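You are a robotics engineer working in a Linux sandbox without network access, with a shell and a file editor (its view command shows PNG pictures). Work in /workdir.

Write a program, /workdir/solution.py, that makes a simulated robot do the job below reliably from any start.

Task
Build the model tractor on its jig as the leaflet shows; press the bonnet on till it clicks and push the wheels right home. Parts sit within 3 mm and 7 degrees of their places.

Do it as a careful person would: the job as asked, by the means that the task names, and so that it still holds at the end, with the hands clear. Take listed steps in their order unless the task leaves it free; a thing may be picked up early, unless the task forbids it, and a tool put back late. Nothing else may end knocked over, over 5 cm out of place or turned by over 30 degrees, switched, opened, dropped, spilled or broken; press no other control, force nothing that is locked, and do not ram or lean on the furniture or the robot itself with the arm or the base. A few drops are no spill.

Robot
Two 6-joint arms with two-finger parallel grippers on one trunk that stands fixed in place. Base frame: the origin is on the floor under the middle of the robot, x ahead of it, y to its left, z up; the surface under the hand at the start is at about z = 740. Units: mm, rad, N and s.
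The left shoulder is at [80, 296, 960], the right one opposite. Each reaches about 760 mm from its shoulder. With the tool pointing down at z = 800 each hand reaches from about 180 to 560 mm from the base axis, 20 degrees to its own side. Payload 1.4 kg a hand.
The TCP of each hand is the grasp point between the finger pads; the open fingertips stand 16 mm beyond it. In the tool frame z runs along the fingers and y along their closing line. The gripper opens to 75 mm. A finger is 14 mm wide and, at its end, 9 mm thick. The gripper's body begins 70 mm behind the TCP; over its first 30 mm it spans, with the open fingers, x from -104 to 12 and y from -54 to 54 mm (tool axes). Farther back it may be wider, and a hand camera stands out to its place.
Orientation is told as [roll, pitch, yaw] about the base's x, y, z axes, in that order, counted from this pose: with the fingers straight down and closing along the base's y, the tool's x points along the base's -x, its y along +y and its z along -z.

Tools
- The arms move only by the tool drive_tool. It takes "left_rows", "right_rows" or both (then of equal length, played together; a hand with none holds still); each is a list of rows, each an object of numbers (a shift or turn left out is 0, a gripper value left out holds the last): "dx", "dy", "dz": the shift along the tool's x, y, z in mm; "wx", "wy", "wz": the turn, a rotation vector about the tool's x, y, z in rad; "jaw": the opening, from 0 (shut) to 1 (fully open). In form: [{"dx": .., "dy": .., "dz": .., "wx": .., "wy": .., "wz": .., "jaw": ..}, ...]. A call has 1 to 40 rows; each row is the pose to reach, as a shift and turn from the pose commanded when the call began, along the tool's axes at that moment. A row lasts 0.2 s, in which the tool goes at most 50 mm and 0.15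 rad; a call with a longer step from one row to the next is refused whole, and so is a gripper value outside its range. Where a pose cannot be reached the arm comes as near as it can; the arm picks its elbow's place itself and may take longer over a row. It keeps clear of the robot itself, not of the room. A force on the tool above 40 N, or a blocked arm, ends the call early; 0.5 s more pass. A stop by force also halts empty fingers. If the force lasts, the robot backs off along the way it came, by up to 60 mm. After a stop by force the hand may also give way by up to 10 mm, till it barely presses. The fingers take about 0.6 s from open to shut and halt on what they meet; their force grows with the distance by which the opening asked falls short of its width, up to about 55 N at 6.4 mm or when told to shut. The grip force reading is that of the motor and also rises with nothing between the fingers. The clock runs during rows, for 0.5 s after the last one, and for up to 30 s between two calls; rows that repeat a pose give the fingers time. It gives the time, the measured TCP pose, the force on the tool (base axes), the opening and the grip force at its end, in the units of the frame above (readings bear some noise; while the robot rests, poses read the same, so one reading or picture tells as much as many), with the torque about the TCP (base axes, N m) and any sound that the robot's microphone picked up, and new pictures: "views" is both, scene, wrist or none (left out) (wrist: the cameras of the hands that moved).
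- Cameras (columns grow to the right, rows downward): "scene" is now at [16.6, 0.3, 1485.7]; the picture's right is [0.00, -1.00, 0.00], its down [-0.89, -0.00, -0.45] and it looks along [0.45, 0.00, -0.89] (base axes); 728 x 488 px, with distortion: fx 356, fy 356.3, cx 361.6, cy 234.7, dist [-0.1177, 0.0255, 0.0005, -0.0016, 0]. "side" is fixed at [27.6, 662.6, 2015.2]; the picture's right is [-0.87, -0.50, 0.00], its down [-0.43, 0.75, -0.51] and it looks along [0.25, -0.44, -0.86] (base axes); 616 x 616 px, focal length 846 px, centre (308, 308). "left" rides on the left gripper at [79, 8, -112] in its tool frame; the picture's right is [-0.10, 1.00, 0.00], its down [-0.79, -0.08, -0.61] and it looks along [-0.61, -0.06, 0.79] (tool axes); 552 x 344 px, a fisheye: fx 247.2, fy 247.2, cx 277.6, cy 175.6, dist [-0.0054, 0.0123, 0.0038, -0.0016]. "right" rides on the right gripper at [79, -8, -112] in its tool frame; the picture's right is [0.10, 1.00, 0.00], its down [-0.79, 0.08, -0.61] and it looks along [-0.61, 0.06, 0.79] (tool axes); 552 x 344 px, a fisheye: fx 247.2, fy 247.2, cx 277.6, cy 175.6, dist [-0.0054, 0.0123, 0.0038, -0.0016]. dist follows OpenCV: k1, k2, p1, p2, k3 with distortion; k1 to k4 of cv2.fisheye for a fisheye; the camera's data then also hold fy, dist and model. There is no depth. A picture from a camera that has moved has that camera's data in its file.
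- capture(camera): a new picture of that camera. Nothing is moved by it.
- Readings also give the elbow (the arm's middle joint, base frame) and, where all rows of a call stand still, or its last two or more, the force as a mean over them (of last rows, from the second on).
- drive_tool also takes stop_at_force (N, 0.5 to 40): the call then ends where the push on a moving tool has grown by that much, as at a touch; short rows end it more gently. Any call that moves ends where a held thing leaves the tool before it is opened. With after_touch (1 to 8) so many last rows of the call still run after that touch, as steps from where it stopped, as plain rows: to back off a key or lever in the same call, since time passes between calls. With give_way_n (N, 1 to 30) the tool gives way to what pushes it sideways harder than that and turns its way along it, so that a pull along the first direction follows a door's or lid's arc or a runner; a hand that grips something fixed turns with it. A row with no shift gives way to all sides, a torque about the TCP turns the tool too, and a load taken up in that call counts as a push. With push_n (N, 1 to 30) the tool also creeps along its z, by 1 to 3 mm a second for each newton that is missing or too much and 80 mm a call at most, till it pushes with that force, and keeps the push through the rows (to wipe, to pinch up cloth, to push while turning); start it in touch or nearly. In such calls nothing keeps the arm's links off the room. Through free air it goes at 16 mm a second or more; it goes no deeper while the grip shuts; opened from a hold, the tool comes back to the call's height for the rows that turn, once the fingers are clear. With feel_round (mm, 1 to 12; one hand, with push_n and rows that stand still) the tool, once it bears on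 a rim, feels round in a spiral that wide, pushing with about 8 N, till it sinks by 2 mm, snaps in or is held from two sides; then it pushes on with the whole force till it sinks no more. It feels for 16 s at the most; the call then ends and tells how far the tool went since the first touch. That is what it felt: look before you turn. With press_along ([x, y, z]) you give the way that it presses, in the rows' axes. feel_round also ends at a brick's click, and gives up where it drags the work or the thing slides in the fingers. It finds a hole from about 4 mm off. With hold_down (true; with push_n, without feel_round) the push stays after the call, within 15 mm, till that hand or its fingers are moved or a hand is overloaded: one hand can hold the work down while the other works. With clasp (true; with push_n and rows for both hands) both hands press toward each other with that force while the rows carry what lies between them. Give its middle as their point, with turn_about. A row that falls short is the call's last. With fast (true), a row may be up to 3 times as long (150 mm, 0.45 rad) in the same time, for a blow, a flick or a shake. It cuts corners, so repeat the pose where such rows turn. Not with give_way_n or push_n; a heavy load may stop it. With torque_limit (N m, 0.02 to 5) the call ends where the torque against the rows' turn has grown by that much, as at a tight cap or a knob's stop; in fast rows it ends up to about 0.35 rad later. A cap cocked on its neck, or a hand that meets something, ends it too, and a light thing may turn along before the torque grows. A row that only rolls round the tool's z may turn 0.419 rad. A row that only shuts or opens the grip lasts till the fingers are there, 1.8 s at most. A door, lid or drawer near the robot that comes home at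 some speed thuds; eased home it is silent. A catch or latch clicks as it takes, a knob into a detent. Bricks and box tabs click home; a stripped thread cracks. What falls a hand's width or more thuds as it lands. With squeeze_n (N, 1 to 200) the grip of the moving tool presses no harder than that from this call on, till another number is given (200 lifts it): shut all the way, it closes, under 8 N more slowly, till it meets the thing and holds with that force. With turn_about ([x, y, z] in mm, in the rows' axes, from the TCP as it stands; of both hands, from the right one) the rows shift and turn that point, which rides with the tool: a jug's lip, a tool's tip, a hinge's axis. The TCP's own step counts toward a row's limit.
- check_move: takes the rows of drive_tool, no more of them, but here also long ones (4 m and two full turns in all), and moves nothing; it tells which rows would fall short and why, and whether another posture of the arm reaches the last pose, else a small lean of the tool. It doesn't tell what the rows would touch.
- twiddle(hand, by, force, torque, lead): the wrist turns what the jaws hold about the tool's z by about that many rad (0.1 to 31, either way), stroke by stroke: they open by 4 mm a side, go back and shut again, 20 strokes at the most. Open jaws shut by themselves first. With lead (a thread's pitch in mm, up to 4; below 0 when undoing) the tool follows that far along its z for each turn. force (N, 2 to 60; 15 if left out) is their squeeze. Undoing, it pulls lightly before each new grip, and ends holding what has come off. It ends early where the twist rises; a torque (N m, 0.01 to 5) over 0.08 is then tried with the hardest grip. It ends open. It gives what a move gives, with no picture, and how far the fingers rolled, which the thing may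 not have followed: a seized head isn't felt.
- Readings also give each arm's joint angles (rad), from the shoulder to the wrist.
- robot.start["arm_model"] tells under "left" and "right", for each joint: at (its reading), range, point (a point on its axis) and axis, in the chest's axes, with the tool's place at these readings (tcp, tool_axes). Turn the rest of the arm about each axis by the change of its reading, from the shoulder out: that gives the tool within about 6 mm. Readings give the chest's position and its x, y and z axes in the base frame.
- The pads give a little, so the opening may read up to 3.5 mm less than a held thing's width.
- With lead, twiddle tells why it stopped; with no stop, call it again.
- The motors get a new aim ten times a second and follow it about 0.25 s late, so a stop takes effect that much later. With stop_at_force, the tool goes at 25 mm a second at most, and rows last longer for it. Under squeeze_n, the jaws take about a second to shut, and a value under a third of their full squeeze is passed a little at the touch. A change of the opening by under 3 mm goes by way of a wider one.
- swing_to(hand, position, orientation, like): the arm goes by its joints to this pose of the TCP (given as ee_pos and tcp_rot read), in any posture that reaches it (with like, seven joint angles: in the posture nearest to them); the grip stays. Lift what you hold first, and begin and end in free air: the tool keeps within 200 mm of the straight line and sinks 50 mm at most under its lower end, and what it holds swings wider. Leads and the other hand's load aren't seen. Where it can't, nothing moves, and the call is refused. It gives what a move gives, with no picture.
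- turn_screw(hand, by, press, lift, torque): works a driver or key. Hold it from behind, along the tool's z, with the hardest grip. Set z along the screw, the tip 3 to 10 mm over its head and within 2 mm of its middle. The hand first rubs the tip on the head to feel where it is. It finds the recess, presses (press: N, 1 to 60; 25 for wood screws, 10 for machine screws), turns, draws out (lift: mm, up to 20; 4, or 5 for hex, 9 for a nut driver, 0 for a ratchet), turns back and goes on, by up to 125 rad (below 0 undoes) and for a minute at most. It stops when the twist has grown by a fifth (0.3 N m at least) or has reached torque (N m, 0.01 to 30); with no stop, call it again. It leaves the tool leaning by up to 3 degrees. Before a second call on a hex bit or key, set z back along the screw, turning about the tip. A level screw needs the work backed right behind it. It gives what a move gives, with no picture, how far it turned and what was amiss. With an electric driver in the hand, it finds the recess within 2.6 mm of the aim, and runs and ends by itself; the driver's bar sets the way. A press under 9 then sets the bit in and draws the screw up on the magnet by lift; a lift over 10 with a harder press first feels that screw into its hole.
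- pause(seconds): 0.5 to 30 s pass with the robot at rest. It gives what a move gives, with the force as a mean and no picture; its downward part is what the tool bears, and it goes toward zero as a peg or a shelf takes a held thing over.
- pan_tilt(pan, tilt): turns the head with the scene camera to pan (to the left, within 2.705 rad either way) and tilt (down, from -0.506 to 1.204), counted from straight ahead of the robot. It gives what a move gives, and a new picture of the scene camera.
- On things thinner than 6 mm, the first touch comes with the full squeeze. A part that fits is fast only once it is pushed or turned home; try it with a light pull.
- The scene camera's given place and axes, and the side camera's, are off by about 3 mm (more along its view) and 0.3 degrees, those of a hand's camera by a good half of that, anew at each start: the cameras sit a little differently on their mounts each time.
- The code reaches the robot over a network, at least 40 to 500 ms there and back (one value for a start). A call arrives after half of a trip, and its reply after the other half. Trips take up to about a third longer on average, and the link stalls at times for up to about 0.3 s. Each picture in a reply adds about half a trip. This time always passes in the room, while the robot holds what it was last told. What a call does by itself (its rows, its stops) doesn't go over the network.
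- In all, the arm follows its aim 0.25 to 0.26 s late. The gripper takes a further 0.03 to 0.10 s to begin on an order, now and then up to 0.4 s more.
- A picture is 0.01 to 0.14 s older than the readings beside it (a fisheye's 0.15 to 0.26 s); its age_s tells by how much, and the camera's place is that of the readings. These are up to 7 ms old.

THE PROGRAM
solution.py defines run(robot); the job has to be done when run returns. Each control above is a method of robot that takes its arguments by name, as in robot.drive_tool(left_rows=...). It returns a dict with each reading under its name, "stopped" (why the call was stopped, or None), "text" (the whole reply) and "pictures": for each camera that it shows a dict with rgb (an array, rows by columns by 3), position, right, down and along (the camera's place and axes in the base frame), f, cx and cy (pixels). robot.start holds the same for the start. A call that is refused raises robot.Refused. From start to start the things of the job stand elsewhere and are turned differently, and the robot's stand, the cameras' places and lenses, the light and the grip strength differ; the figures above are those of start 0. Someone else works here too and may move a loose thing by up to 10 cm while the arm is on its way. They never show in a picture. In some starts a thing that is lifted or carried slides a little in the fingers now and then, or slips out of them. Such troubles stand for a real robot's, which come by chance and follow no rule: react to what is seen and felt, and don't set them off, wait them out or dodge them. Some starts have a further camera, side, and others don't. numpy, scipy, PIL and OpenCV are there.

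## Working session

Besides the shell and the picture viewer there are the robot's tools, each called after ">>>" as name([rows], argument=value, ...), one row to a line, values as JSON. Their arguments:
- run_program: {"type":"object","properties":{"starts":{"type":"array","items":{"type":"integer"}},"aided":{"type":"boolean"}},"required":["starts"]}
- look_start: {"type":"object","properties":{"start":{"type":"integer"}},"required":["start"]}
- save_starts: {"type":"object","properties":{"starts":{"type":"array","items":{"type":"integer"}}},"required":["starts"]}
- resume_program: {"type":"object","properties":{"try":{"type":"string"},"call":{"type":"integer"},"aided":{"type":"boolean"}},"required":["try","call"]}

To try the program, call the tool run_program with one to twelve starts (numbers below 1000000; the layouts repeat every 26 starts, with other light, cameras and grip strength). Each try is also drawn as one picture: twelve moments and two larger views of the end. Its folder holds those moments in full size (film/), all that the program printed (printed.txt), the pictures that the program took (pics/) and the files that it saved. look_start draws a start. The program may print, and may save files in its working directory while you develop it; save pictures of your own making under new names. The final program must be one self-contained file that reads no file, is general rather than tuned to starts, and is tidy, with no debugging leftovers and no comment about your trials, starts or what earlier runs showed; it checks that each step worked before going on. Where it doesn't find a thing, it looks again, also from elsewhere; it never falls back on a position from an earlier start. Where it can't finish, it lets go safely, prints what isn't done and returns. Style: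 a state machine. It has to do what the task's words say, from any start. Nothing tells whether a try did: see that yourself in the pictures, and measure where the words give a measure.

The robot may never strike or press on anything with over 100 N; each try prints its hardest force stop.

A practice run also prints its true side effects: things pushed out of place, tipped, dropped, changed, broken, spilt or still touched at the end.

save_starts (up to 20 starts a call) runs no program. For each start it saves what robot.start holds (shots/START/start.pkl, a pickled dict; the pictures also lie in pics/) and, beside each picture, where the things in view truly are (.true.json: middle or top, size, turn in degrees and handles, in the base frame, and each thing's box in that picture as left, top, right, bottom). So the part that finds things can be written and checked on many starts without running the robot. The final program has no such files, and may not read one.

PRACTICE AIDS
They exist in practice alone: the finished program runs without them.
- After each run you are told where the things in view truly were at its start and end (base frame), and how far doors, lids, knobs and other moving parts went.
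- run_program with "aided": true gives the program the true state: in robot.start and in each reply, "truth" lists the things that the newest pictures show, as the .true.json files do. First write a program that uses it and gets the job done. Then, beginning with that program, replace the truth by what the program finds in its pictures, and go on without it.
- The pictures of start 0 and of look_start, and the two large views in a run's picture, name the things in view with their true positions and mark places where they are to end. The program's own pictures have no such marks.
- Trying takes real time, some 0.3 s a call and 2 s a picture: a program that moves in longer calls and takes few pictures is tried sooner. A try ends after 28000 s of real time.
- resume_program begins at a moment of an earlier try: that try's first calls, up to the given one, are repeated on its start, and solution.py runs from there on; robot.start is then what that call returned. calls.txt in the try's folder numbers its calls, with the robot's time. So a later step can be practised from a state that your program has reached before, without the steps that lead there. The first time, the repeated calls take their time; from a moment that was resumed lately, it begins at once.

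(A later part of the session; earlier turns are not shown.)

>>> run_program(starts=[334,335,336,337,348,349,350,351,353,355,356,358])

```text
start 334: the program ran to its end; ended at 1562 s after 826 calls; force stops 0; side effects: none; picture: runs/050_start334/film.png
truly, at the start (base frame, mm): engine block middle [289.0, 408.0, 755.0], turned -135.0 degrees; radiator middle [534.0, 80.0, 770.0], turned -131.0 degrees; exhaust stack middle [475.0, 210.0, 776.0], turned -90.0 degrees; steering wheel middle [479.0, 282.0, 756.0], turned 101.0 degrees; tractor seat middle [408.0, 350.0, 769.0], turned -132.0 degrees; mudguard middle [516.0, 392.0, 749.0], turned -176.0 degrees; big rear wheel middle [340.0, -140.0, 791.0], turned -90.0 degrees; small front wheel middle [555.0, -85.0, 774.0], turned -90.0 degrees; mudguard middle [595.0, 69.0, 759.0], turned -67.0 degrees; big rear wheel middle [440.0, -200.0, 791.0], turned -90.0 degrees; small front wheel middle [555.0, -180.0, 774.0], turned -90.0 degrees; bonnet middle [405.0, 256.0, 766.0], turned -90.0 degrees; tractor chassis middle [420.0, 50.0, 816.0], turned -90.0 degrees; tractor kit board middle [455.0, 50.0, 769.0], turned -90.0 degrees
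truly, at the end (base frame, mm): engine block middle [420.0, 90.0, 811.0], turned 90.0 degrees; radiator middle [420.0, 131.0, 816.0], turned 90.0 degrees; exhaust stack middle [422.0, 111.0, 870.0], turned 56.0 degrees; steering wheel middle [420.0, 33.0, 850.0], turned -90.0 degrees; tractor seat middle [421.0, -7.0, 833.0], turned -90.0 degrees; mudguard middle [457.0, -5.0, 829.0], turned -90.0 degrees; big rear wheel middle [373.0, -5.0, 800.0], turned 90.0 degrees; small front wheel middle [461.0, 120.0, 782.0], turned 90.0 degrees; mudguard middle [384.0, -6.0, 829.0], turned 90.0 degrees; big rear wheel middle [468.0, -5.0, 800.0], turned -90.0 degrees; small front wheel middle [380.0, 120.0, 782.0], turned -90.0 degrees; bonnet middle [421.0, 95.0, 838.0], turned -90.0 degrees
the steering wheel is not right home
the chassis does not sit on its jig
the rear wheel is not right home
the front wheel is not right home
the tractor is built

start 335: the program ran to its end; ended at 993 s after 524 calls; force stops 0; side effects: none; picture: runs/050_start335/film.png
truly, at the start (base frame, mm): engine block middle [552.0, 129.0, 765.0], turned -104.0 degrees; radiator middle [487.0, 156.0, 770.0], turned 110.0 degrees; exhaust stack middle [475.0, 60.0, 776.0], turned -90.0 degrees; steering wheel middle [436.0, 231.0, 746.0], turned 25.0 degrees; tractor seat middle [331.0, 195.0, 769.0], turned 25.0 degrees; mudguard middle [619.0, 21.0, 752.0], turned -53.0 degrees; big rear wheel middle [340.0, -290.0, 791.0], turned -90.0 degrees; small front wheel middle [555.0, -235.0, 774.0], turned -90.0 degrees; mudguard middle [556.0, -174.0, 759.0], turned 37.0 degrees; big rear wheel middle [440.0, -350.0, 791.0], turned -90.0 degrees; small front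 wheel middle [555.0, -330.0, 774.0], turned -90.0 degrees; bonnet middle [405.0, 106.0, 766.0], turned -90.0 degrees; tractor chassis middle [420.0, -100.0, 816.0], turned -90.0 degrees; tractor kit board middle [455.0, -100.0, 769.0], turned -90.0 degrees
truly, at the end (base frame, mm): engine block middle [420.0, -60.0, 811.0], turned -90.0 degrees; radiator middle [419.0, -19.0, 816.0], turned 90.0 degrees; exhaust stack middle [421.0, -38.0, 870.0], turned 76.0 degrees; steering wheel middle [420.0, -115.0, 850.0], turned 33.0 degrees; tractor seat middle [421.0, -156.0, 833.0], turned -90.0 degrees; mudguard middle [637.0, 17.0, 748.0], turned -71.0 degrees; big rear wheel middle [340.0, -290.0, 791.0], turned -90.0 degrees; small front wheel middle [555.0, -235.0, 774.0], turned -90.0 degrees; mudguard middle [457.0, -154.0, 829.0], turned -90.0 degrees; big rear wheel middle [440.0, -350.0, 791.0], turned -90.0 degrees; small front wheel middle [555.0, -330.0, 774.0], turned -90.0 degrees; bonnet middle [420.0, -55.0, 838.0], turned -90.0 degrees; tractor chassis middle [420.0, -100.0, 816.0], turned -90.0 degrees
not done: mudguard, left; front wheel, right; front wheel, left; rear wheel, right; rear wheel, left

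start 336: the program ran to its end; ended at 1299 s after 720 calls; force stops 0; side effects: none; picture: runs/050_start336/film.png
truly, at the start (base frame, mm): engine block middle [316.0, 138.0, 755.0], turned 88.0 degrees; radiator middle [350.0, 53.0, 770.0], turned 147.0 degrees; exhaust stack middle [525.0, 110.0, 776.0], turned -90.0 degrees; steering wheel middle [575.0, 257.0, 756.0], turned -10.0 degrees; tractor seat middle [320.0, 242.0, 753.0], turned 177.0 degrees; mudguard middle [566.0, -82.0, 759.0], turned -123.0 degrees; big rear wheel middle [390.0, -240.0, 791.0], turned -90.0 degrees; small front wheel middle [605.0, -185.0, 774.0], turned -90.0 degrees; mudguard middle [330.0, -123.0, 756.0], turned -22.0 degrees; big rear wheel middle [490.0, -300.0, 791.0], turned -90.0 degrees; small front wheel middle [605.0, -280.0, 774.0], turned -90.0 degrees; bonnet middle [455.0, 156.0, 766.0], turned -90.0 degrees; tractor chassis middle [470.0, -50.0, 816.0], turned -90.0 degrees; tractor kit board middle [505.0, -50.0, 769.0], turned -90.0 degrees
truly, at the end (base frame, mm): engine block middle [471.0, -12.0, 811.0], turned 90.0 degrees; radiator middle [470.0, 29.0, 816.0], turned 91.0 degrees; exhaust stack middle [471.0, 10.0, 870.0], turned 33.0 degrees; steering wheel middle [471.0, -68.0, 850.0], turned -89.0 degrees; tractor seat middle [471.0, -108.0, 833.0], turned -90.0 degrees; mudguard middle [508.0, -106.0, 829.0], turned -90.0 degrees; big rear wheel middle [424.0, -107.0, 800.0], turned -90.0 degrees; small front wheel middle [511.0, 18.0, 782.0], turned -90.0 degrees; mudguard middle [435.0, -107.0, 829.0], turned 90.0 degrees; big rear wheel middle [518.0, -106.0, 800.0], turned -89.0 degrees; small front wheel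 middle [429.0, 18.0, 782.0], turned -90.0 degrees; bonnet middle [470.0, -7.0, 838.0], turned -89.0 degrees
the tractor is built

start 337: the program ran to its end; ended at 1279 s after 717 calls; force stops 0; side effects: none; picture: runs/050_start337/film.png
truly, at the start (base frame, mm): engine block middle [403.0, 199.0, 765.0], turned -173.0 degrees; radiator middle [599.0, 342.0, 770.0], turned 125.0 degrees; exhaust stack middle [575.0, 210.0, 776.0], turned -90.0 degrees; steering wheel middle [548.0, 337.0, 756.0], turned -15.0 degrees; tractor seat middle [697.0, 204.0, 769.0], turned 178.0 degrees; mudguard middle [409.0, 18.0, 759.0], turned -169.0 degrees; big rear wheel middle [440.0, -140.0, 791.0], turned -90.0 degrees; small front wheel middle [655.0, -85.0, 774.0], turned -90.0 degrees; mudguard middle [522.0, 174.0, 759.0], turned -11.0 degrees; big rear wheel middle [540.0, -200.0, 791.0], turned -90.0 degrees; small front wheel middle [655.0, -180.0, 774.0], turned -90.0 degrees; bonnet middle [505.0, 256.0, 766.0], turned -90.0 degrees
truly, at the end (base frame, mm): engine block middle [520.0, 91.0, 811.0], turned 90.0 degrees; radiator middle [520.0, 131.0, 816.0], turned 90.0 degrees; exhaust stack middle [521.0, 112.0, 870.0], turned -102.0 degrees; steering wheel middle [521.0, 34.0, 850.0], turned -90.0 degrees; tractor seat middle [521.0, -6.0, 833.0], turned -90.0 degrees; mudguard middle [557.0, -4.0, 829.0], turned -90.0 degrees; big rear wheel middle [473.0, -5.0, 800.0], turned -90.0 degrees; small front wheel middle [561.0, 121.0, 782.0], turned -90.0 degrees; mudguard middle [484.0, -4.0, 829.0], turned 90.0 degrees; big rear wheel middle [568.0, -4.0, 800.0], turned 90.0 degrees; small front wheel middle [480.0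, 120.0, 782.0], turned -90.0 degrees; bonnet middle [520.0, 96.0, 838.0], turned -90.0 degrees
the tractor is built

start 348: the program ran to its end; ended at 1541 s after 755 calls; force stops 0; side effects: none; picture: runs/050_start348/film.png
truly, at the start (base frame, mm): engine block middle [302.0, -41.0, 751.0], turned -71.0 degrees; radiator middle [315.0, 181.0, 760.0], turned -32.0 degrees; exhaust stack middle [525.0, 110.0, 776.0], turned -90.0 degrees; steering wheel middle [410.0, 327.0, 746.0], turned 25.0 degrees; tractor seat middle [494.0, 182.0, 769.0], turned -108.0 degrees; mudguard middle [568.0, -54.0, 759.0], turned -103.0 degrees; big rear wheel middle [390.0, -240.0, 791.0], turned -90.0 degrees; small front wheel middle [605.0, -185.0, 774.0], turned -90.0 degrees; mudguard middle [504.0, -200.0, 759.0], turned 166.0 degrees; big rear wheel middle [490.0, -300.0, 791.0], turned -90.0 degrees; small front wheel middle [605.0, -280.0, 774.0], turned -90.0 degrees; bonnet middle [410.0, 158.0, 766.0], turned -55.0 degrees; tractor chassis middle [470.0, -50.0, 816.0], turned -90.0 degrees; tractor kit board middle [505.0, -50.0, 769.0], turned -90.0 degrees
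truly, at the end (base frame, mm): engine block middle [470.0, -10.0, 811.0], turned 90.0 degrees; radiator middle [470.0, 31.0, 816.0], turned 90.0 degrees; exhaust stack middle [469.0, 12.0, 870.0], turned -58.0 degrees; steering wheel middle [471.0, -65.0, 850.0], turned -93.0 degrees; tractor seat middle [471.0, -106.0, 833.0], turned -90.0 degrees; mudguard middle [434.0, -105.0, 829.0], turned 90.0 degrees; big rear wheel middle [424.0, -105.0, 800.0], turned -90.0 degrees; small front wheel middle [511.0, 21.0, 782.0], turned -90.0 degrees; mudguard middle [508.0, -104.0, 829.0], turned -90.0 degrees; big rear wheel middle [518.0, -104.0, 800.0], turned -90.0 degrees; small front wheel middle [430.0, 20.0, 782.0], turned -89.0 degrees; bonnet middle [470.0, -4.0, 838.0], turned -90.0 degrees
the tractor is built

start 349: the program ran to its end; ended at 1433 s after 748 calls; force stops 0; side effects: none; picture: runs/050_start349/film.png
truly, at the start (base frame, mm): engine block middle [253.0, 255.0, 765.0], turned -34.0 degrees; radiator middle [342.0, 443.0, 760.0], turned -31.0 degrees; exhaust stack middle [425.0, 260.0, 776.0], turned -90.0 degrees; steering wheel middle [474.0, 367.0, 756.0], turned -38.0 degrees; tractor seat middle [539.0, 350.0, 769.0], turned -156.0 degrees; mudguard middle [479.0, 151.0, 759.0], turned -164.0 degrees; big rear wheel middle [290.0, -90.0, 791.0], turned -90.0 degrees; small front wheel middle [505.0, -35.0, 774.0], turned -90.0 degrees; mudguard middle [230.0, 103.0, 756.0], turned -108.0 degrees; big rear wheel middle [390.0, -150.0, 791.0], turned -90.0 degrees; small front wheel middle [505.0, -130.0, 774.0], turned -90.0 degrees; bonnet middle [345.0, 346.0, 766.0], turned -74.0 degrees; tractor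 chassis middle [370.0, 100.0, 816.0], turned -90.0 degrees; tractor kit board middle [405.0, 100.0, 769.0], turned -90.0 degrees
truly, at the end (base frame, mm): engine block middle [371.0, 140.0, 811.0], turned -90.0 degrees; radiator middle [371.0, 181.0, 816.0], turned -90.0 degrees; exhaust stack middle [372.0, 162.0, 870.0], turned -102.0 degrees; steering wheel middle [370.0, 84.0, 850.0], turned 150.0 degrees; tractor seat middle [370.0, 43.0, 833.0], turned -90.0 degrees; mudguard middle [407.0, 45.0, 829.0], turned -90.0 degrees; big rear wheel middle [323.0, 45.0, 800.0], turned -90.0 degrees; small front wheel middle [411.0, 170.0, 782.0], turned 90.0 degrees; mudguard middle [333.0, 45.0, 829.0], turned 90.0 degrees; big rear wheel middle [418.0, 45.0, 800.0], turned 90.0 degrees; small front wheel middle [330.0, 170.0, 782.0], turned -87.0 degrees; bonnet middle [370.0, 145.0, 838.0], turned -90.0 degrees; tractor chassis middle [370.0, 100.0, 816.0], turned -90.0 degrees
the front wheel is not right home
the tractor is built

start 350: the program ran to its end; ended at 1639 s after 767 calls; force stops 0; side effects: none; picture: runs/050_start350/film.png
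truly, at the start (base frame, mm): engine block middle [496.0, 246.0, 765.0], turned 114.0 degrees; radiator middle [392.0, 350.0, 752.0], turned 17.0 degrees; exhaust stack middle [475.0, 160.0, 776.0], turned -90.0 degrees; steering wheel middle [452.0, 379.0, 746.0], turned 19.0 degrees; tractor seat middle [609.0, 234.0, 769.0], turned 81.0 degrees; mudguard middle [311.0, 249.0, 759.0], turned 92.0 degrees; big rear wheel middle [340.0, -190.0, 791.0], turned -90.0 degrees; small front wheel middle [555.0, -135.0, 774.0], turned -90.0 degrees; mudguard middle [497.0, -135.0, 759.0], turned -167.0 degrees; big rear wheel middle [440.0, -250.0, 791.0], turned -90.0 degrees; small front wheel middle [555.0, -230.0, 774.0], turned -90.0 degrees; bonnet middle [414.0, 230.0, 766.0], turned 34.0 degrees
truly, at the end (base frame, mm): engine block middle [423.0, 37.0, 811.0], turned 90.0 degrees; radiator middle [423.0, 78.0, 816.0], turned -90.0 degrees; exhaust stack middle [424.0, 59.0, 870.0], turned 43.0 degrees; steering wheel middle [423.0, -19.0, 850.0], turned -90.0 degrees; tractor seat middle [423.0, -59.0, 833.0], turned -90.0 degrees; mudguard middle [460.0, -58.0, 829.0], turned -90.0 degrees; big rear wheel middle [376.0, -58.0, 800.0], turned -90.0 degrees; small front wheel middle [382.0, 67.0, 782.0], turned -90.0 degrees; mudguard middle [387.0, -58.0, 829.0], turned 90.0 degrees; big rear wheel middle [471.0, -58.0, 800.0], turned -90.0 degrees; small front wheel middle [464.0, 67.0, 782.0], turned -90.0 degrees; bonnet middle [423.0, 42.0, 838.0], turned -90.0 degrees
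the steering wheel is not right home
the tractor is built

start 351: the program ran to its end; ended at 2954 s after 1352 calls; force stops 0; side effects: tr rear0 on the floor; picture: runs/050_start351/film.png
truly, at the start (base frame, mm): engine block middle [479.0, 328.0, 761.0], turned 59.0 degrees; radiator middle [349.0, 183.0, 770.0], turned 176.0 degrees; exhaust stack middle [525.0, 160.0, 776.0], turned -90.0 degrees; steering wheel middle [573.0, 176.0, 756.0], turned 20.0 degrees; tractor seat middle [565.0, 119.0, 769.0], turned 150.0 degrees; mudguard middle [348.0, 7.0, 759.0], turned 113.0 degrees; big rear wheel middle [390.0, -190.0, 791.0], turned -90.0 degrees; small front wheel middle [605.0, -135.0, 774.0], turned -90.0 degrees; mudguard middle [563.0, 323.0, 757.0], turned -78.0 degrees; big rear wheel middle [490.0, -250.0, 791.0], turned -90.0 degrees; small front wheel middle [605.0, -230.0, 774.0], turned -90.0 degrees; bonnet middle [472.0, 157.0, 766.0], turned 107.0 degrees; tractor chassis middle [470.0, 0.0, 816.0], turned -90.0 degrees; tractor kit board middle [505.0, 0.0, 769.0], turned -90.0 degrees
truly, at the end (base frame, mm): engine block middle [470.0, 40.0, 811.0], turned -90.0 degrees; radiator middle [470.0, 81.0, 816.0], turned 90.0 degrees; exhaust stack middle [471.0, 62.0, 870.0], turned -35.0 degrees; steering wheel middle [470.0, -16.0, 850.0], turned -89.0 degrees; tractor seat middle [470.0, -57.0, 833.0], turned -90.0 degrees; mudguard middle [506.0, -56.0, 829.0], turned -90.0 degrees; big rear wheel middle [365.0, 6.0, 11.0], turned -29.0 degrees; small front wheel middle [511.0, 70.0, 782.0], turned 93.0 degrees; mudguard middle [433.0, -55.0, 829.0], turned 90.0 degrees; big rear wheel middle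 [516.0, -55.0, 800.0], turned -90.0 degrees; small front wheel middle [429.0, 70.0, 782.0], turned -90.0 degrees; bonnet middle [470.0, 45.0, 838.0], turned -91.0 degrees
the steering wheel is not right home
the rear wheel has left the right hand
not done: rear wheel, left

start 353: the program ran to its end; ended at 2458 s after 1114 calls; force stops 0; side effects: none; picture: runs/050_start353/film.png
truly, at the start (base frame, mm): engine block middle [328.0, 305.0, 755.0], turned 91.0 degrees; radiator middle [522.0, 346.0, 770.0], turned -35.0 degrees; exhaust stack middle [525.0, 210.0, 776.0], turned -90.0 degrees; steering wheel middle [476.0, 368.0, 747.0], turned 164.0 degrees; tractor seat middle [571.0, 290.0, 769.0], turned -178.0 degrees; mudguard middle [593.0, 102.0, 759.0], turned 88.0 degrees; big rear wheel middle [390.0, -140.0, 791.0], turned -90.0 degrees; small front wheel middle [605.0, -85.0, 774.0], turned -90.0 degrees; mudguard middle [526.0, -91.0, 759.0], turned 42.0 degrees; big rear wheel middle [490.0, -200.0, 791.0], turned -90.0 degrees; small front wheel middle [605.0, -180.0, 774.0], turned -90.0 degrees; bonnet middle [455.0, 256.0, 766.0], turned -90.0 degrees
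truly, at the end (base frame, mm): engine block middle [470.0, 90.0, 811.0], turned -90.0 degrees; radiator middle [470.0, 131.0, 816.0], turned -90.0 degrees; exhaust stack middle [471.0, 113.0, 870.0], turned -100.0 degrees; steering wheel middle [480.0, 39.0, 849.0], turned -90.0 degrees; tractor seat middle [471.0, -6.0, 833.0], turned -90.0 degrees; mudguard middle [434.0, -5.0, 829.0], turned 90.0 degrees; big rear wheel middle [424.0, -5.0, 800.0], turned -90.0 degrees; small front wheel middle [511.0, 121.0, 782.0], turned -90.0 degrees; mudguard middle [508.0, -4.0, 829.0], turned -90.0 degrees; big rear wheel middle [518.0, -4.0, 800.0], turned -90.0 degrees; small front wheel middle [429.0, 120.0, 782.0], turned -90.0 degrees; bonnet middle [470.0, 96.0, 838.0], turned -90.0 degrees
not done: steering wheel

start 355: the program ran to its end; ended at 1433 s after 776 calls; force stops 0; side effects: none; picture: runs/050_start355/film.png
truly, at the start (base frame, mm): engine block middle [354.0, 124.0, 765.0], turned -1.0 degrees; radiator middle [388.0, 287.0, 770.0], turned -73.0 degrees; exhaust stack middle [525.0, 260.0, 776.0], turned -90.0 degrees; steering wheel middle [548.0, 420.0, 747.0], turned -176.0 degrees; tractor seat middle [373.0, 404.0, 769.0], turned 86.0 degrees; mudguard middle [631.0, 139.0, 759.0], turned 176.0 degrees; big rear wheel middle [390.0, -90.0, 791.0], turned -90.0 degrees; small front wheel middle [605.0, -35.0, 774.0], turned -90.0 degrees; mudguard middle [542.0, -184.0, 759.0], turned -143.0 degrees; big rear wheel middle [490.0, -150.0, 791.0], turned -90.0 degrees; small front wheel middle [605.0, -130.0, 774.0], turned -90.0 degrees; bonnet middle [455.0, 306.0, 766.0], turned -90.0 degrees; tractor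 chassis middle [470.0, 100.0, 816.0], turned -90.0 degrees; tractor kit board middle [505.0, 100.0, 769.0], turned -90.0 degrees
truly, at the end (base frame, mm): engine block middle [470.0, 140.0, 811.0], turned -90.0 degrees; radiator middle [470.0, 181.0, 816.0], turned -90.0 degrees; exhaust stack middle [471.0, 162.0, 870.0], turned 44.0 degrees; steering wheel middle [471.0, 84.0, 850.0], turned 145.0 degrees; tractor seat middle [471.0, 44.0, 833.0], turned -89.0 degrees; mudguard middle [508.0, 46.0, 829.0], turned -90.0 degrees; big rear wheel middle [424.0, 45.0, 800.0], turned -89.0 degrees; small front wheel middle [511.0, 171.0, 782.0], turned -90.0 degrees; mudguard middle [434.0, 45.0, 829.0], turned 90.0 degrees; big rear wheel middle [518.0, 46.0, 800.0], turned 90.0 degrees; small front wheel middle [429.0, 170.0, 782.0], turned -90.0 degrees; bonnet middle [470.0, 145.0, 838.0], turned -90.0 degrees
the tractor is built

start 356: the program ran to its end; ended at 1729 s after 808 calls; force stops 0; side effects: none; picture: runs/050_start356/film.png
truly, at the start (base frame, mm): engine block middle [396.0, 139.0, 765.0], turned 112.0 degrees; radiator middle [381.0, 222.0, 760.0], turned 138.0 degrees; exhaust stack middle [575.0, 210.0, 776.0], turned -90.0 degrees; steering wheel middle [565.0, 327.0, 756.0], turned 83.0 degrees; tractor seat middle [489.0, 351.0, 769.0], turned -26.0 degrees; mudguard middle [683.0, 255.0, 759.0], turned -73.0 degrees; big rear wheel middle [440.0, -140.0, 791.0], turned -90.0 degrees; small front wheel middle [655.0, -85.0, 774.0], turned -90.0 degrees; mudguard middle [408.0, 32.0, 759.0], turned 122.0 degrees; big rear wheel middle [540.0, -200.0, 791.0], turned -90.0 degrees; small front wheel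 middle [655.0, -180.0, 774.0], turned -90.0 degrees; bonnet middle [505.0, 256.0, 766.0], turned -90.0 degrees; tractor chassis middle [520.0, 50.0, 816.0], turned -90.0 degrees; tractor kit board middle [555.0, 50.0, 769.0], turned -90.0 degrees
truly, at the end (base frame, mm): engine block middle [520.0, 91.0, 811.0], turned 91.0 degrees; radiator middle [520.0, 132.0, 816.0], turned 90.0 degrees; exhaust stack middle [521.0, 113.0, 870.0], turned -100.0 degrees; steering wheel middle [521.0, 35.0, 850.0], turned 30.0 degrees; tractor seat middle [521.0, -6.0, 833.0], turned -90.0 degrees; mudguard middle [484.0, -4.0, 829.0], turned 90.0 degrees; big rear wheel middle [474.0, -5.0, 800.0], turned 91.0 degrees; small front wheel middle [561.0, 121.0, 782.0], turned -90.0 degrees; mudguard middle [557.0, -4.0, 829.0], turned -90.0 degrees; big rear wheel middle [568.0, -4.0, 800.0], turned -90.0 degrees; small front wheel middle [479.0, 120.0, 782.0], turned -90.0 degrees; bonnet middle [520.0, 96.0, 838.0], turned -89.0 degrees
the tractor is built

start 358: the program ran to its end; ended at 763 s after 342 calls; force stops 0; side effects: none; picture: runs/050_start358/film.png
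truly, at the start (base frame, mm): engine block middle [209.0, 17.0, 751.0], turned -77.0 degrees; radiator middle [455.0, 476.0, 760.0], turned 40.0 degrees; exhaust stack middle [425.0, 260.0, 776.0], turned -90.0 degrees; steering wheel middle [513.0, 439.0, 746.0], turned -112.0 degrees; tractor seat middle [263.0, 301.0, 769.0], turned 98.0 degrees; mudguard middle [571.0, -68.0, 758.0], turned 95.0 degrees; big rear wheel middle [290.0, -90.0, 791.0], turned -90.0 degrees; small front wheel middle [505.0, -35.0, 774.0], turned -90.0 degrees; mudguard middle [449.0, -54.0, 759.0], turned -20.0 degrees; big rear wheel middle [390.0, -150.0, 791.0], turned -90.0 degrees; small front wheel middle [505.0, -130.0, 774.0], turned -90.0 degrees; bonnet middle [347.0, 367.0, 766.0], turned -81.0 degrees; tractor chassis middle [370.0, 100.0, 816.0], turned -90.0 degrees; tractor kit board middle [405.0, 100.0, 769.0], turned -90.0 degrees
truly, at the end (base frame, mm): engine block middle [368.0, -39.0, 761.0], turned -8.0 degrees; radiator middle [370.0, 181.0, 816.0], turned -90.0 degrees; exhaust stack middle [425.0, 260.0, 776.0], turned -90.0 degrees; steering wheel middle [513.0, 439.0, 746.0], turned -112.0 degrees; tractor seat middle [263.0, 301.0, 769.0], turned 98.0 degrees; mudguard middle [571.0, -68.0, 758.0], turned 95.0 degrees; big rear wheel middle [290.0, -90.0, 791.0], turned -90.0 degrees; small front wheel middle [505.0, -35.0, 774.0], turned -90.0 degrees; mudguard middle [449.0, -54.0, 759.0], turned -20.0 degrees; big rear wheel middle [390.0, -150.0, 791.0], turned -91.0 degrees; small front wheel middle [505.0, -130.0, 774.0], turned -90.0 degrees; bonnet middle [347.0, 367.0, 766.0], turned -81.0 degrees; tractor chassis middle [370.0, 100.0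, 816.0], turned -90.0 degrees
not done: engine; bonnet; exhaust; seat; steering wheel; mudguard, right; mudguard, left; front wheel, right; front wheel, left; rear wheel, right; rear wheel, left
```

```bash
cd /workdir; for s in 334 335 336 337 348 349 350 351 353 355 356 358; do echo "== $s"; grep '^!!' runs/050_start$s/log.txt | uniq -c | cut -c1-170; done
```

```text
== 334
      1 !! the steering wheel is not right home
      1 !! push_home: the chassis is not where it was
      1 !! the chassis does not sit on its jig
      1 !! the rear wheel is not right home
      1 !! the front wheel is not right home
      1 !! the tractor is built
== 335
      1 !! examine: the radiator is not where it seemed to be
      6 !! make_room: no grasp takes the mudguard to its place
      1 !! not done: mudguard, left; front wheel, right; front wheel, left; rear wheel, right; rear wheel, left
== 336
      1 !! the tractor is built
== 337
      1 !! the tractor is built
== 348
      1 !! examine: the steering wheel is not where it seemed to be
      1 !! the tractor is built
== 349
      1 !! take: the left hand has not got the seat as meant
      1 !! the front wheel is not right home
      1 !! the tractor is built
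== 350
      1 !! examine: the engine is not where it seemed to be
      1 !! take: the left hand does not get to its place
      1 !! the steering wheel is not right home
      1 !! the tractor is built
== 351
      1 !! the steering wheel is not right home
      1 !! the rear wheel has left the right hand
      1 !! insert: the right hand was stopped in row 21 (right hand): the held thing left the tool; the commanded pose is now the measured one
      1 !! examine: the rear wheel is not where it seemed to be
      1 !! choose: the rear wheel is not to be seen
      2 !! examine: the rear wheel is not where it seemed to be
      1 !! choose: the rear wheel is not to be seen
      1 !! examine: the rear wheel is not where it seemed to be
      2 !! choose: the rear wheel is not to be seen
      2 !! examine: the rear wheel is not where it seemed to be
      4 !! choose: the rear wheel is not to be seen
      1 !! examine: the rear wheel is not where it seemed to be
      1 !! not done: rear wheel, left
== 353
      1 !! take: the seat is not where it was
      1 !! check: the steering wheel is not in its slot
      7 !! examine: the steering wheel is not where it seemed to be
      1 !! choose: the steering wheel is not to be seen
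      7 !! examine: the steering wheel is not where it seemed to be
      1 !! not done: steering wheel
== 355
      1 !! take: the left hand does not get to its place
      1 !! examine: the mudguard is not where it seemed to be
      1 !! the tractor is built
== 356
      1 !! enter: the left arm cannot go that way
      1 !! take: the left hand does not get to its place
      1 !! hand_over: the front wheel is not where it was
      1 !! the tractor is built
== 358
      1 !! hand_over: the left arm cannot go that way
     15 !! hand_over: the engine is not where it was
      1 !! not done: engine; bonnet; exhaust; seat; steering wheel; mudguard, right; mudguard, left; front wheel, right; front wheel, left; rear wheel, right; rear wheel,
```

```bash
cd /workdir; grep -v "reach\|board\|>>" runs/050_start358/log.txt | cut -c1-190 | head -120
```

```text
[0] set_up radiator
holder rear wheel 0.59
holder rear wheel 0.60
holder front wheel 0.35
holder front wheel 0.32
holder exhaust 0.22
mount (-0.1 1.3 -2.1|0.0 0.0 -0.0) 0.58
mount (2.8 -0.5 2.9|0.0 -0.1 -0.1) 0.70
    (set_up: cpu 9 real 71)
[38] choose radiator
[39] examine radiator
  identify radiator radiator q0.82 e0.74 (85.6 376.9 -9.8|-0.7 -0.7 130.9)
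  identify steering wheel steering wheel q0.84 e0.55 (143.0 339.3 -10.0|0.1 0.2 96.2)
  plan 0.0 take/left insert/left
[45] take radiator
  refit (-0.0 -1.2 -0.1|0.2 -0.4 0.1) 0.77 155 pics/060_left.png
  width 22.7 of 23.8 (-1.7 -1.3 -0.3|0.4 0.1 0.1)
  grip (-0.4 -1.3 -0.2|0.5 -0.0 0.0) [75.9 76.4 57.3 75.9] 142 pics/067_left.png
  plan 0.0 insert/left
[54] insert radiator
  grip (0.2 3.1 1.3|-1.6 0.0 -0.1) [65.8 66.  57.  65.2] 193 pics/075_right.png
[60] enter radiator
  hover [1.2 2.3 10.8|0.2 -0.4 0.4] 0.61 0.64 bias [0.9 2.  0.1] [ 0.1 -0.3  0.4] (-0.1 -0.0 0.1|0.1 -0.0 -0.2) 2
  peck [0. 0. 0.] -4.7 [ 0.1 -0.5 -0. ] [0.1 -0.5 1.1|-0.1 0.0 -0.4] 0.63 0.63 pics/084_right.png
[68] push_home radiator
  leaning 0.46 0.63 (-0.3 -2.2 3.9|-3.6 -0.1 -0.2)
  pressed 5 [0.3 -0.7 0.7|3.4 -0.2 0.1] 0.62 0.63 [1.6, -0.6, 1.1] base (-0.3 -2.2 3.9|-3.6 -0.1 -0.2) pics/088_right.png
[72] release radiator
  leaves 26.0 0.0 [12.5 12.5 12.5 12.5 12.5 14.  17.6 22. ]
  seating radiator [0.2 -0.4 0.1|-0.7 -0.3 -0.4] 0.71 225 pics/095_right.png
[78] tick_off radiator
[78] choose engine
[83] examine engine
  identify engine engine q0.60 e0.64 (-156.1 -81.8 11.7|21.2 -177.5 0.7)
  plan 4.3 take/right hand_over/right insert/left
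[89] take engine
  refit (-0.2 -0.0 -0.0|0.0 -0.2 -0.1) 0.42 126 pics/113_right.png
  width 46.4 of 47.6 (-0.3 0.7 0.2|-0.2 -0.2 0.0)
  grip (-0.1 0.1 0.0|-0.1 -0.3 -0.1) [54.5 51.9 46.8 54.5] 52 pics/122_right.png
  finds (1.0 0.3 1.9|-0.1 0.7 -0.1) 0.55 > 0.58 41 1
  plan 3.4 hand_over/right insert/left
[100] hand_over engine
  grip (-0.4 -0.2 0.3|0.1 -2.6 0.2) [31.4 32.3 14.5 32. ] 139 pics/126_right.png
  finds (0.5 -0.2 4.2|-0.0 31.1 0.1) 0.32 > 0.51 72 1
!! hand_over: the left arm cannot go that way
[104] recover engine
  grip (0.3 0.0 -1.3|-0.1 -1.6 0.0) [27.1 27.7 24.8 27.1] 213 pics/131_left.png
  finds (-0.6 -0.0 7.0|0.1 4.3 0.1) 0.28 > 0.29 215 2
  plan 3.3 hand_over/right insert/left
[113] hand_over engine
  grip (-0.0 -0.1 0.6|-0.0 0.1 0.1) [61.  54.5 15.  61. ] 70 pics/140_right.png
  refit (-4.5 -0.6 0.1|0.0 -0.1 -0.3) 0.23 91 pics/144_left.png
!! hand_over: the engine is not where it was
[119] recover engine
  grip (0.8 0.2 1.2|0.0 0.8 -0.0) [29.3 29.5 14.  29.6] 201 pics/148_left.png
  finds (0.6 0.1 0.7|0.0 4.6 0.1) 0.30 > 0.34 212 2
  plan 3.3 hand_over/right insert/left
[128] hand_over engine
  grip (-0.1 0.0 0.6|0.0 0.1 -0.0) [59.8 51.9 14.5 58.8] 69 pics/157_right.png
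  refit (-4.3 -1.2 -0.5|-0.0 0.2 -0.7) 0.24 91 pics/160_left.png
!! hand_over: the engine is not where it was
[134] recover engine
  grip (-0.8 -0.1 -6.3|-0.1 4.3 0.1) [30.3 30.5 33.3 30.4] 205 pics/165_left.png
  finds (1.2 -0.3 -6.5|-0.1 -23.2 0.4) 0.33 > 0.36 209 2
  plan 3.3 hand_over/right insert/left
[143] hand_over engine
  grip (0.0 0.1 0.4|-0.0 0.1 0.0) [57.3 49.5 19.6 54.8] 68 pics/174_right.png
  refit (-5.8 -0.6 0.9|0.1 0.8 -1.1) 0.22 89 pics/177_left.png
!! hand_over: the engine is not where it was
[149] recover engine
  grip (0.9 0.2 -0.3|-0.0 -1.0 -0.0) [27.6 27.4 25.2 27.7] 203 pics/182_left.png
  finds (2.9 0.2 -4.7|0.0 -29.8 0.0) 0.28 > 0.29 250 2
  plan 3.4 hand_over/right insert/left
[158] hand_over engine
  grip (0.1 0.2 0.3|-0.0 0.1 0.0) [58.  56.9 18.9 56. ] 65 pics/190_right.png
  refit (-1.6 -1.0 -2.5|0.2 -0.2 -0.2) 0.18 77 pics/193_left.png
!! hand_over: the engine is not where it was
[164] recover engine
  grip (1.3 -0.1 -4.8|-0.0 0.1 0.1) [33.  33.6 24.3 33.1] 200 pics/198_left.png
  finds (1.3 0.2 -5.5|-0.0 5.3 0.1) 0.34 > 0.34 202 2
  plan 3.4 hand_over/right insert/left
[173] hand_over engine
  grip (-0.0 0.1 0.1|-0.0 0.2 0.0) [57.  58.2 18.9 57.6] 64 pics/206_right.png
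  refit (-2.7 -0.2 0.1|-0.1 -0.3 -0.0) 0.16 76 pics/209_left.png
!! hand_over: the engine is not where it was
[179] recover engine
  grip (0.6 0.1 2.8|0.1 3.9 0.2) [28.1 30.7 21.2 30.3] 216 pics/214_left.png
  finds (1.8 -0.1 5.3|0.1 -10.9 0.2) 0.31 > 0.31 200 2
  plan 3.5 hand_over/right insert/left
[188] hand_over engine
  grip (-0.0 -0.0 0.1|-0.0 0.0 0.0) [74.  70.6 14.8 70. ] 65 pics/222_right.png
  refit (-2.3 -0.1 0.2|-0.0 -0.1 -0.0) 0.16 88 pics/225_left.png
!! hand_over: the engine is not where it was
[194] recover engine
  grip (1.3 -0.3 -2.0|0.1 -2.3 0.0) [38.8 38.7 14.1 39.7] 170 pics/230_left.png
  finds (1.4 0.0 -2.4|-0.1 -7.0 0.1) 0.40 > 0.41 185 2
  plan 3.5 hand_over/right insert/left
[203] hand_over engine
  grip (-1.2 0.0 0.5|-0.1 1.8 -0.2) [61.6 57.5 26.4 62.1] 70 pics/238_right.png
  refit (-4.1 -0.9 0.5|0.1 -0.1 -0.5) 0.18 78 pics/241_left.png
!! hand_over: the engine is not where it was
[209] recover engine
  grip (0.9 0.2 1.9|-0.0 0.2 0.0) [26.8 26.3 16.5 27.1] 173 pics/245_left.png
  finds (2.5 -0.1 -2.8|-0.1 -33.8 -0.1) 0.27 > 0.37 253 2
  plan 3.4 hand_over/right insert/left
[218] hand_over engine
  grip (0.1 0.1 0.7|-0.0 0.1 0.1) [58.5 57.3 18.9 58.5] 68 pics/254_right.png
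  refit (-2.5 -1.6 -5.0|0.3 -0.3 0.2) 0.20 77 pics/257_left.png
!! hand_over: the engine is not where it was
[224] recover engine
  grip (0.7 -0.0 -3.6|-0.1 -5.8 0.1) [33.1 35.1 22.3 35.1] 190 pics/261_left.png
  finds (0.7 -0.1 -2.8|0.0 -11.0 0.1) 0.35 > 0.36 192 2
  plan 3.5 hand_over/right insert/left
[233] hand_over engine
  grip (-0.5 -0.2 3.2|0.1 5.7 -0.1) [53.7 41.5 39.6 60. ] 70 pics/270_right.png
  refit (-5.4 -0.7 -0.4|-0.1 0.5 -0.7) 0.26 78 pics/273_left.png
!! hand_over: the engine is not where it was
[239] recover engine
  grip (1.6 0.0 -1.8|-0.1 0.3 -0.0) [34.1 33.7 37.8 34.3] 186 pics/277_left.png
  finds (1.5 -0.1 -1.8|-0.1 1.0 0.0) 0.38 > 0.39 190 2
```

```bash
cd /workdir; cp dev/final_v3.py solution.py; echo == 353; grep -v "board\|>>" runs/050_start353/log.txt | cut -c1-200 | awk '/choose steering wheel/ && !f {f=1} f' | head -48;  echo ...; grep -n "inspect\|seating steer" runs/050_start353/log.txt | cut -c1-160 | head
```

```text
== 353
[300] choose steering wheel
  plan 3.6 take/left hand_over/left insert/right
[305] take steering wheel
  refit (0.2 -1.1 -0.8|0.6 0.1 -0.0) 0.60 275 pics/346_left.png
  reach [-3.8 -1.7 -0.5] [-0.3  0.6 -0.1]
  reach [ 1.1 -0.6 -0.5] [ 0.2 -0.1  0.1]
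  width 31.8 of 33.8 (0.3 -1.8 1.4|0.1 -0.2 0.0)
  grip (1.2 -2.5 -1.4|0.5 0.4 0.0) [53.9 32.1 31.2 53.9] 250 pics/354_left.png
  finds (1.3 -3.1 -0.9|0.2 0.3 -0.0) 0.54 > 0.54 249 1
  plan 3.3 hand_over/left insert/right
[316] hand_over steering wheel
  grip (0.2 -0.4 0.1|-1.0 -0.2 -0.0) [45.4 45.1 33.4 45.2] 248 pics/360_left.png
  finds (0.8 -4.0 5.7|-5.0 -1.4 -0.0) 0.45 > 0.48 246 1
  refit (0.6 0.9 -1.5|-0.4 0.7 -0.0) 0.54 118 pics/363_right.png
  reach [0.3 0.8 0.3] [ 0.3  0.1 -0. ]
  width 31.8 of 33.8 (-0.5 -0.5 -0.3|0.1 -0.3 0.0)
  grip (0.3 0.1 -1.2|-1.1 4.6 -0.0) [45.2 40.7 37.7 45.2] 171 pics/370_right.png
  finds (-4.5 -1.3 -2.3|-2.2 8.5 -0.0) 0.45 > 0.48 183 1
  plan 0.0 insert/right
[331] insert steering wheel
  grip (1.6 0.4 1.2|-0.5 1.7 0.0) [44.2 43.9 35.  43.6] 228 pics/380_left.png
  finds (-2.0 -0.9 4.9|2.4 -8.8 0.0) 0.44 > 0.46 184 2
[340] enter steering wheel
  hover [0.8 2.3 21.0|0.5 -0.2 -0.6] 0.39 0.63 bias [0.7 2.  4.8] [ 0.5 -0.4 -0.6] (-0.3 -0.6 0.2|0.1 -0.1 -0.1) 2
  peck [0. 0. 0.] -3.7 [-0.5 -0.3 -0. ] [-0.5 -0.3 7.6|-0.2 0.1 0.2] 0.39 0.63 pics/388_left.png
[348] push_home steering wheel
  pressed 5 [1.6 2.6 5.9|0.9 -0.4 -0.6] 0.38 0.62 [0.6, -0.7, 5.3] base (-0.3 -0.4 0.2|0.0 -0.1 -0.2) pics/392_left.png
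  pressed 8 [2.0 2.9 5.9|1.2 -1.2 0.2] 0.39 0.64 [-1.0, -0.2, 2.2] base (-0.2 -0.4 0.2|0.0 -0.0 -0.2) pics/396_left.png
  pressed 11 [1.9 2.5 5.8|1.6 -1.7 0.3] 0.40 0.62 [-0.9, 1.9, 1.9] base (-0.2 -0.5 0.2|0.0 -0.1 -0.2) pics/401_left.png
[360] release steering wheel
  leaves 26.0 0.0 [12.5 12.8 12.9 14.2 16.9 20.9 22.  22. ]
  seating steering wheel [0.3 -0.7 -1.2|-0.4 4.5 -0.2] 0.31 318 pics/407_left.png
[366] check steering wheel
  seating steering wheel [-1.1 0.9 -0.1|0.4 2.8 -0.9] 0.36 459 pics/414_right.png
[373] tick_off steering wheel
[373] choose mudguard, right
  plan 10.0 take/left hand_over/left insert/right
  plan 9.0 take/right hand_over/right insert/left
[378] examine mudguard, right
  identify mudguard mudguard q0.87 e0.77 (42.5 -126.0 1.9|98.6 -43.7 99.4)
  identify front wheel front wheel q0.46 e0.70 (135.2 -135.1 23.6|90.0 -0.6 -0.9)
  plan 9.2 take/right hand_over/right insert/left
[384] take mudguard, right
  refit (0.2 -0.0 0.1|-0.2 -0.1 -0.0) 0.74 127 pics/429_right.png
  reach [-1.6 -0.  -2.5] [-0.1  0.6  0.2]
  reach [0.6 0.5 1. ] [-0.1 -0.4 -0.1]
  width 2.1 of 3.0 (-2.1 -0.6 1.5|-0.1 -0.3 0.1)
  grip (0.6 -2.6 0.8|0.4 0.3 1.1) [72.4 73.2 18.3 72.4] 107 pics/438_right.png
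...
177:  seating steering wheel [0.3 -0.7 -1.2|-0.4 4.5 -0.2] 0.31 318 pics/407_left.png
179:  seating steering wheel [-1.1 0.9 -0.1|0.4 2.8 -0.9] 0.36 459 pics/414_right.png
352:[710] inspect 
361:  seating steering wheel [-1.6 -0.8 0.3|-1.5 -0.0 -0.3] 0.30 573 pics/776_right.png
364:  seating steering wheel [1.3 -2.3 -0.9|-0.3 1.2 0.1] 0.29 456 pics/782_right.png
```

```bash
cd /workdir; echo == 335; grep -v "board\|>>" runs/050_start335/log.txt | cut -c1-200 | awk '/choose mudguard, left/ && !f {f=1} f' | head -60; echo == 351;  grep -v "board" runs/050_start351/log.txt | cut -c1-200 | awk '/choose rear wheel, left/ && !f {f=1} f' | head -24
```

```text
== 335
[383] choose mudguard, left
[388] examine mudguard, left
  identify mudguard mudguard q0.98 e0.74 (182.3 108.2 3.3|-15.6 73.3 37.7)
[396] make_room mudguard, left
  nudges 38 [5.8 5.8 5.8 6.2 6.3 6.6] [6.6, 6.6, 7.2, 7.7]
[396] nudge mudguard, left
  reach [ 0.7  2.5 -2.9] [ 0.3  0.  -0.1]
  reach [ 0.5 -0.2  2.1] [ 0.1 -0.1  0. ]
[407] examine mudguard, left
  identify mudguard mudguard q0.98 e0.77 (186.2 118.1 1.8|-12.6 78.6 15.3)
[415] make_room mudguard, left
  nudges 6 [ 5.4  5.5  6.5  7.3 12.1 49.1] [8.1, 12.9, 50.1]
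[415] nudge mudguard, left
  reach [-2.6  1.8 -7.6] [0.3 1.1 0.3]
  reach [ 0.5 -0.7 -0. ] [-0.1 -0.1 -0.2]
[428] examine mudguard, left
  identify mudguard mudguard q0.97 e0.77 (181.1 112.2 2.1|-15.0 78.1 17.0)
[438] make_room mudguard, left
  nudges 14 [5.6 6.4 6.6 8.7 8.8 8.9] [6.1, 8.9, 50.1, 50.5]
[438] nudge mudguard, left
  reach [ 1.9 -1.1  4.2] [-0.3 -0.4 -0. ]
  reach [ 0.5 -0.5 -0.6] [-0.1 -0.3  0.1]
[449] examine mudguard, left
  identify mudguard mudguard q0.98 e0.73 (197.8 109.9 1.9|-13.6 78.5 15.9)
[457] make_room mudguard, left
  nudges 8 [ 6.9  6.9 49.8 49.8 49.9 50.3] []
!! make_room: no grasp takes the mudguard to its place
[457] recover mudguard, left
[457] choose mudguard, left
[460] examine mudguard, left
  identify mudguard mudguard q0.98 e0.75 (197.7 110.0 1.9|-13.4 78.4 15.8)
[468] make_room mudguard, left
  nudges 7 [ 5.4  5.4  5.4  6.5 14.7 50.4] []
!! make_room: no grasp takes the mudguard to its place
[468] recover mudguard, left
[468] choose mudguard, left
[471] examine mudguard, left
  identify mudguard mudguard q0.98 e0.72 (197.8 110.0 1.9|-13.6 78.4 16.2)
[479] make_room mudguard, left
  nudges 13 [5.5 5.9 6.  6.  7.2 7.4] []
!! make_room: no grasp takes the mudguard to its place
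[479] recover mudguard, left
[479] choose mudguard, left
[482] examine mudguard, left
  identify mudguard mudguard q0.97 e0.73 (197.6 110.0 1.6|-13.6 78.1 16.3)
[490] make_room mudguard, left
  nudges 15 [5.2 5.2 5.5 5.7 6.7 9.8] []
!! make_room: no grasp takes the mudguard to its place
[490] recover mudguard, left
[490] choose mudguard, left
[493] examine mudguard, left
  identify mudguard mudguard q0.98 e0.75 (197.8 109.9 1.7|-13.2 78.1 16.3)
[501] make_room mudguard, left
  nudges 10 [ 5.3  5.6  5.7  6.2  8.6 16.2] []
!! make_room: no grasp takes the mudguard to its place
[501] recover mudguard, left
[501] choose mudguard, left
[504] examine mudguard, left
  identify mudguard mudguard q0.98 e0.77 (197.4 110.4 1.8|-13.1 78.2 16.2)
[512] make_room mudguard, left
== 351
[668] choose rear wheel, left
[673] examine rear wheel, left
  identify rear wheel rear wheel q0.79 e0.58 (-80.3 -189.9 41.2|90.0 -0.4 -0.0)
  plan 0.1 take/right insert/right
[679] take rear wheel, left
  refit (-0.4 0.4 0.4|-0.0 0.7 -0.2) 0.67 124 pics/732_right.png
  reach [-0.2 -0.4  1.3] [-0.2  0.  -0.4]
  width 20.9 of 20.5 (0.6 0.3 1.4|-0.1 0.2 -0.3)
  grip (-0.2 0.7 0.8|0.1 -0.0 0.1) [56.3 55.1 45.1 56.3] 94 pics/738_right.png
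  plan 0.0 insert/right
[688] insert rear wheel, left
   >> 690 heard: thud | stopped in row 21 (right hand): the held thing left the tool; the commanded pose is now the measured one
!! the rear wheel has left the right hand
!! insert: the right hand was stopped in row 21 (right hand): the held thing left the tool; the commanded pose is now the measured one
[690] recover rear wheel, left
[690] choose rear wheel, left
holder rear wheel -0.77
holder rear wheel -0.80
[740] choose rear wheel, left
[741] examine rear wheel, left
  identify rear wheel rear wheel q-0.24 e0.17 (0.5 -52.5 41.3|90.0 2.2 2.6)
  identify rear wheel rear wheel q-0.00 e0.25 (-2.1 -36.2 39.7|90.3 3.1 13.3)
  identify rear wheel rear wheel q-0.32 e0.15 (12.2 -48.5 42.1|48.4 92.4 106.6)
!! examine: the rear wheel is not where it seemed to be
```

```bash
cd /workdir; python3 mont.py runs/050_start353 3 0.95 346 354 363 370 379 380 388 392 414; cp v/a.png v/b.png; python3 mont.py runs/050_start335 2 1.1 $(ls runs/050_start335/pics | grep -v scene | grep png | tail -2 | cut -c1-3) $(ls runs/050_start335/pics | grep scene.png | tail -1 | cut -c1-3); cat src/60_arm.py | sed -n 1,120p
```

```text
# ----------------------------------------------------------------------------------------------
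# One arm. Its joints are soft and have friction and backlash, so a command has to lead the wanted
# angle by a lag that depends on the way that the joint goes. "Links" are angles past the backlash.
# ----------------------------------------------------------------------------------------------
FULL_OPENING = 75.0
LEVERS = np.array([450, 450, 380, 230, 200, 110])


class Setback(Exception):
    """A step could not be done as planned."""


class NoWay(Setback):
    """A move was not begun, since the arm could not have made it."""


def effort(change):
    """About how far (mm) the hand sweeps in a change of the joint angles."""
    return size(change * LEVERS)


class Arm:
    FRICTION = np.array([9.0, 21.0, 16.0, 17.0, 15.0, 15.0]) * 1e-3
    SAG = np.array([0.0, -3.0, -5.0, 1.0, 0.0, 0.0]) * 1e-3
    STIFFNESS = np.array([80.0, 80.0, 80.0, 15.0, 6.0, 5.0]) * 1e3

    def __init__(self, start, side):
        self.side, self.sign = side, 1 if side == 'left' else -1
        self.chain = Chain(start, side)
        self.command = read_pose(start, side)
        self.mount = self.read_mount = inv(self.command) @ camera_pose(start['pictures'][side])
        self.lens = Lens(start['pictures'][side])
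        home = spin(EZ, 16 * self.sign, (300, 370 * self.sign, 1110)) @ spin(EY, -30) @ pose(R=TOOL_DOWN)
        self.home = self.chain.ik(home)[0]
        self.calibration = Calibration(self.chain, self.mount, pose())
        self.q = self.chain.ik(self.command)[0]
        self.slack, self.trail, self.letdowns, self.aim, self.retreat = np.zeros(6), [self.home], [], None, None
        self.lags = np.array([self.SAG, self.SAG + self.FRICTION, self.SAG - self.FRICTION])
        self.opening, self.stopped_at = start[side + '_gripper_width'], None

    @property
    def links(self):
        return self.q - self.calibration.backlash * self.slack

    @property
    def tool(self):
        return self.tool_at(self.links)

    def tool_at(self, links):
        return self.calibration.camera(links, 0)[0] @ inv(self.mount)

    def limbs(self, links, tools):
        """Balls that stand for the forearm and the wrist behind true tool poses."""
        read, axes, points = self.chain.frames(links)
        elbow, wrist, motor = points[..., 2, :], points[..., 3, :], points[..., 4, :] + 22 * axes[..., 4, :]
        return [(LIMB, tools @ inv(read) @ pose(p)) for p in [*np.linspace(elbow, wrist, 5), motor]]

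    def bodies(self, links=None, opening=None, finger=FINGER_HULL, palm=PALM_HULL):
        links = self.links if links is None else links
        tools = self.tool_at(links)
        return self.limbs(links, tools) + hand_bodies(tools, self.opening if opening is None else opening, finger, palm)

    def trunk_room(self, links, opening=None):
        """How much nearer the arm may come to the trunk, both as it reads and as it truly is."""
        read, opening = self.chain.fk(links), self.opening if opening is None else opening
        pts = outline_points(self.limbs(links, read)[2:] + hand_bodies(read, opening))
        true = apply(inv(self.calibration.from_base) @ self.tool_at(links) @ inv(read), pts)
        return np.minimum(trunk_distance(pts) - 10, trunk_distance(true) - 2).min(-1)

    def links_for(self, tools, rounds=3):
        """Link angles for true tool poses in the board frame, and their margins (rad)."""
        links, margin = self.chain.ik(inv(self.calibration.from_base) @ tools)
        links, margin, tools = links.reshape(-1, 6), np.reshape(margin, -1), np.asarray(tools)
        near = np.nonzero(margin > -0.15)[0]
        for _ in range(rounds if len(near) else 0):
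            error = self.chain.fk(links[near]) @ inv(self.tool_at(links[near]))
            links[near], margin[near] = self.chain.ik(error @ tools.reshape(-1, 4, 4)[near])
        return links.reshape(tools.shape[:-2] + (6,)), margin.reshape(tools.shape[:-2])

    def links_along(self, tools):
        """Link angles for the poses of a move; with a joint at its end, the tool turns rather than leave its way."""
        reached = tools
        for _ in range(6):
            links, margin = self.links_for(pose(tools[..., :3, 3], reached[..., :3, :3]))
            if margin.min() > 0.015:
                break
            links = np.clip(links, self.chain.lo + 0.02, self.chain.hi - 0.02)
            reached = self.tool_at(links)
        return links

    def dislike(self, tools):
        """A price for tool poses like those at which a step has failed."""
        return sum(2.5 * np.exp(-(distance / 40) ** 2 - (angle / 25) ** 2)
                   for distance, angle in (apart(tools, tool) for tool in self.letdowns))

    def read(self, reply, passed=()):
        """Takes in a reading; passed holds the link angles that the arm was led through."""
        q = self.chain.ik(read_pose(reply, self.side))[0]
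        self.opening = reply[self.side + '_gripper_width']
        if len(passed):
            steps = np.diff([self.links, *passed], axis=0)
            for step in steps * (np.abs(steps) > 1e-3):
                self.slack = np.clip(self.slack + step / 0.006, -1, 1)
        self.q = q

    def lead(self, ways):
        """By how much the command has to lead joints that go up (1), down (-1) or stay (0)."""
        return self.lags[ways, np.arange(6)]

    def led(self, path):
        """Commands that lead the joints along a path of link angles."""
        ways = [np.zeros(6, int)]
        for step in np.diff([self.links, *path], axis=0):
            ways.append(np.where(np.abs(step) > 3e-4, np.sign(step), ways[-1]).astype(int))
        return path + self.lead(np.array(ways[1:]))

    def learn_lags(self, ways):
        lag = self.chain.ik(self.command)[0] - self.links
        self.lags[ways, np.arange(6)] += 0.6 * np.clip(lag - self.lead(ways), -0.02, 0.02)
```

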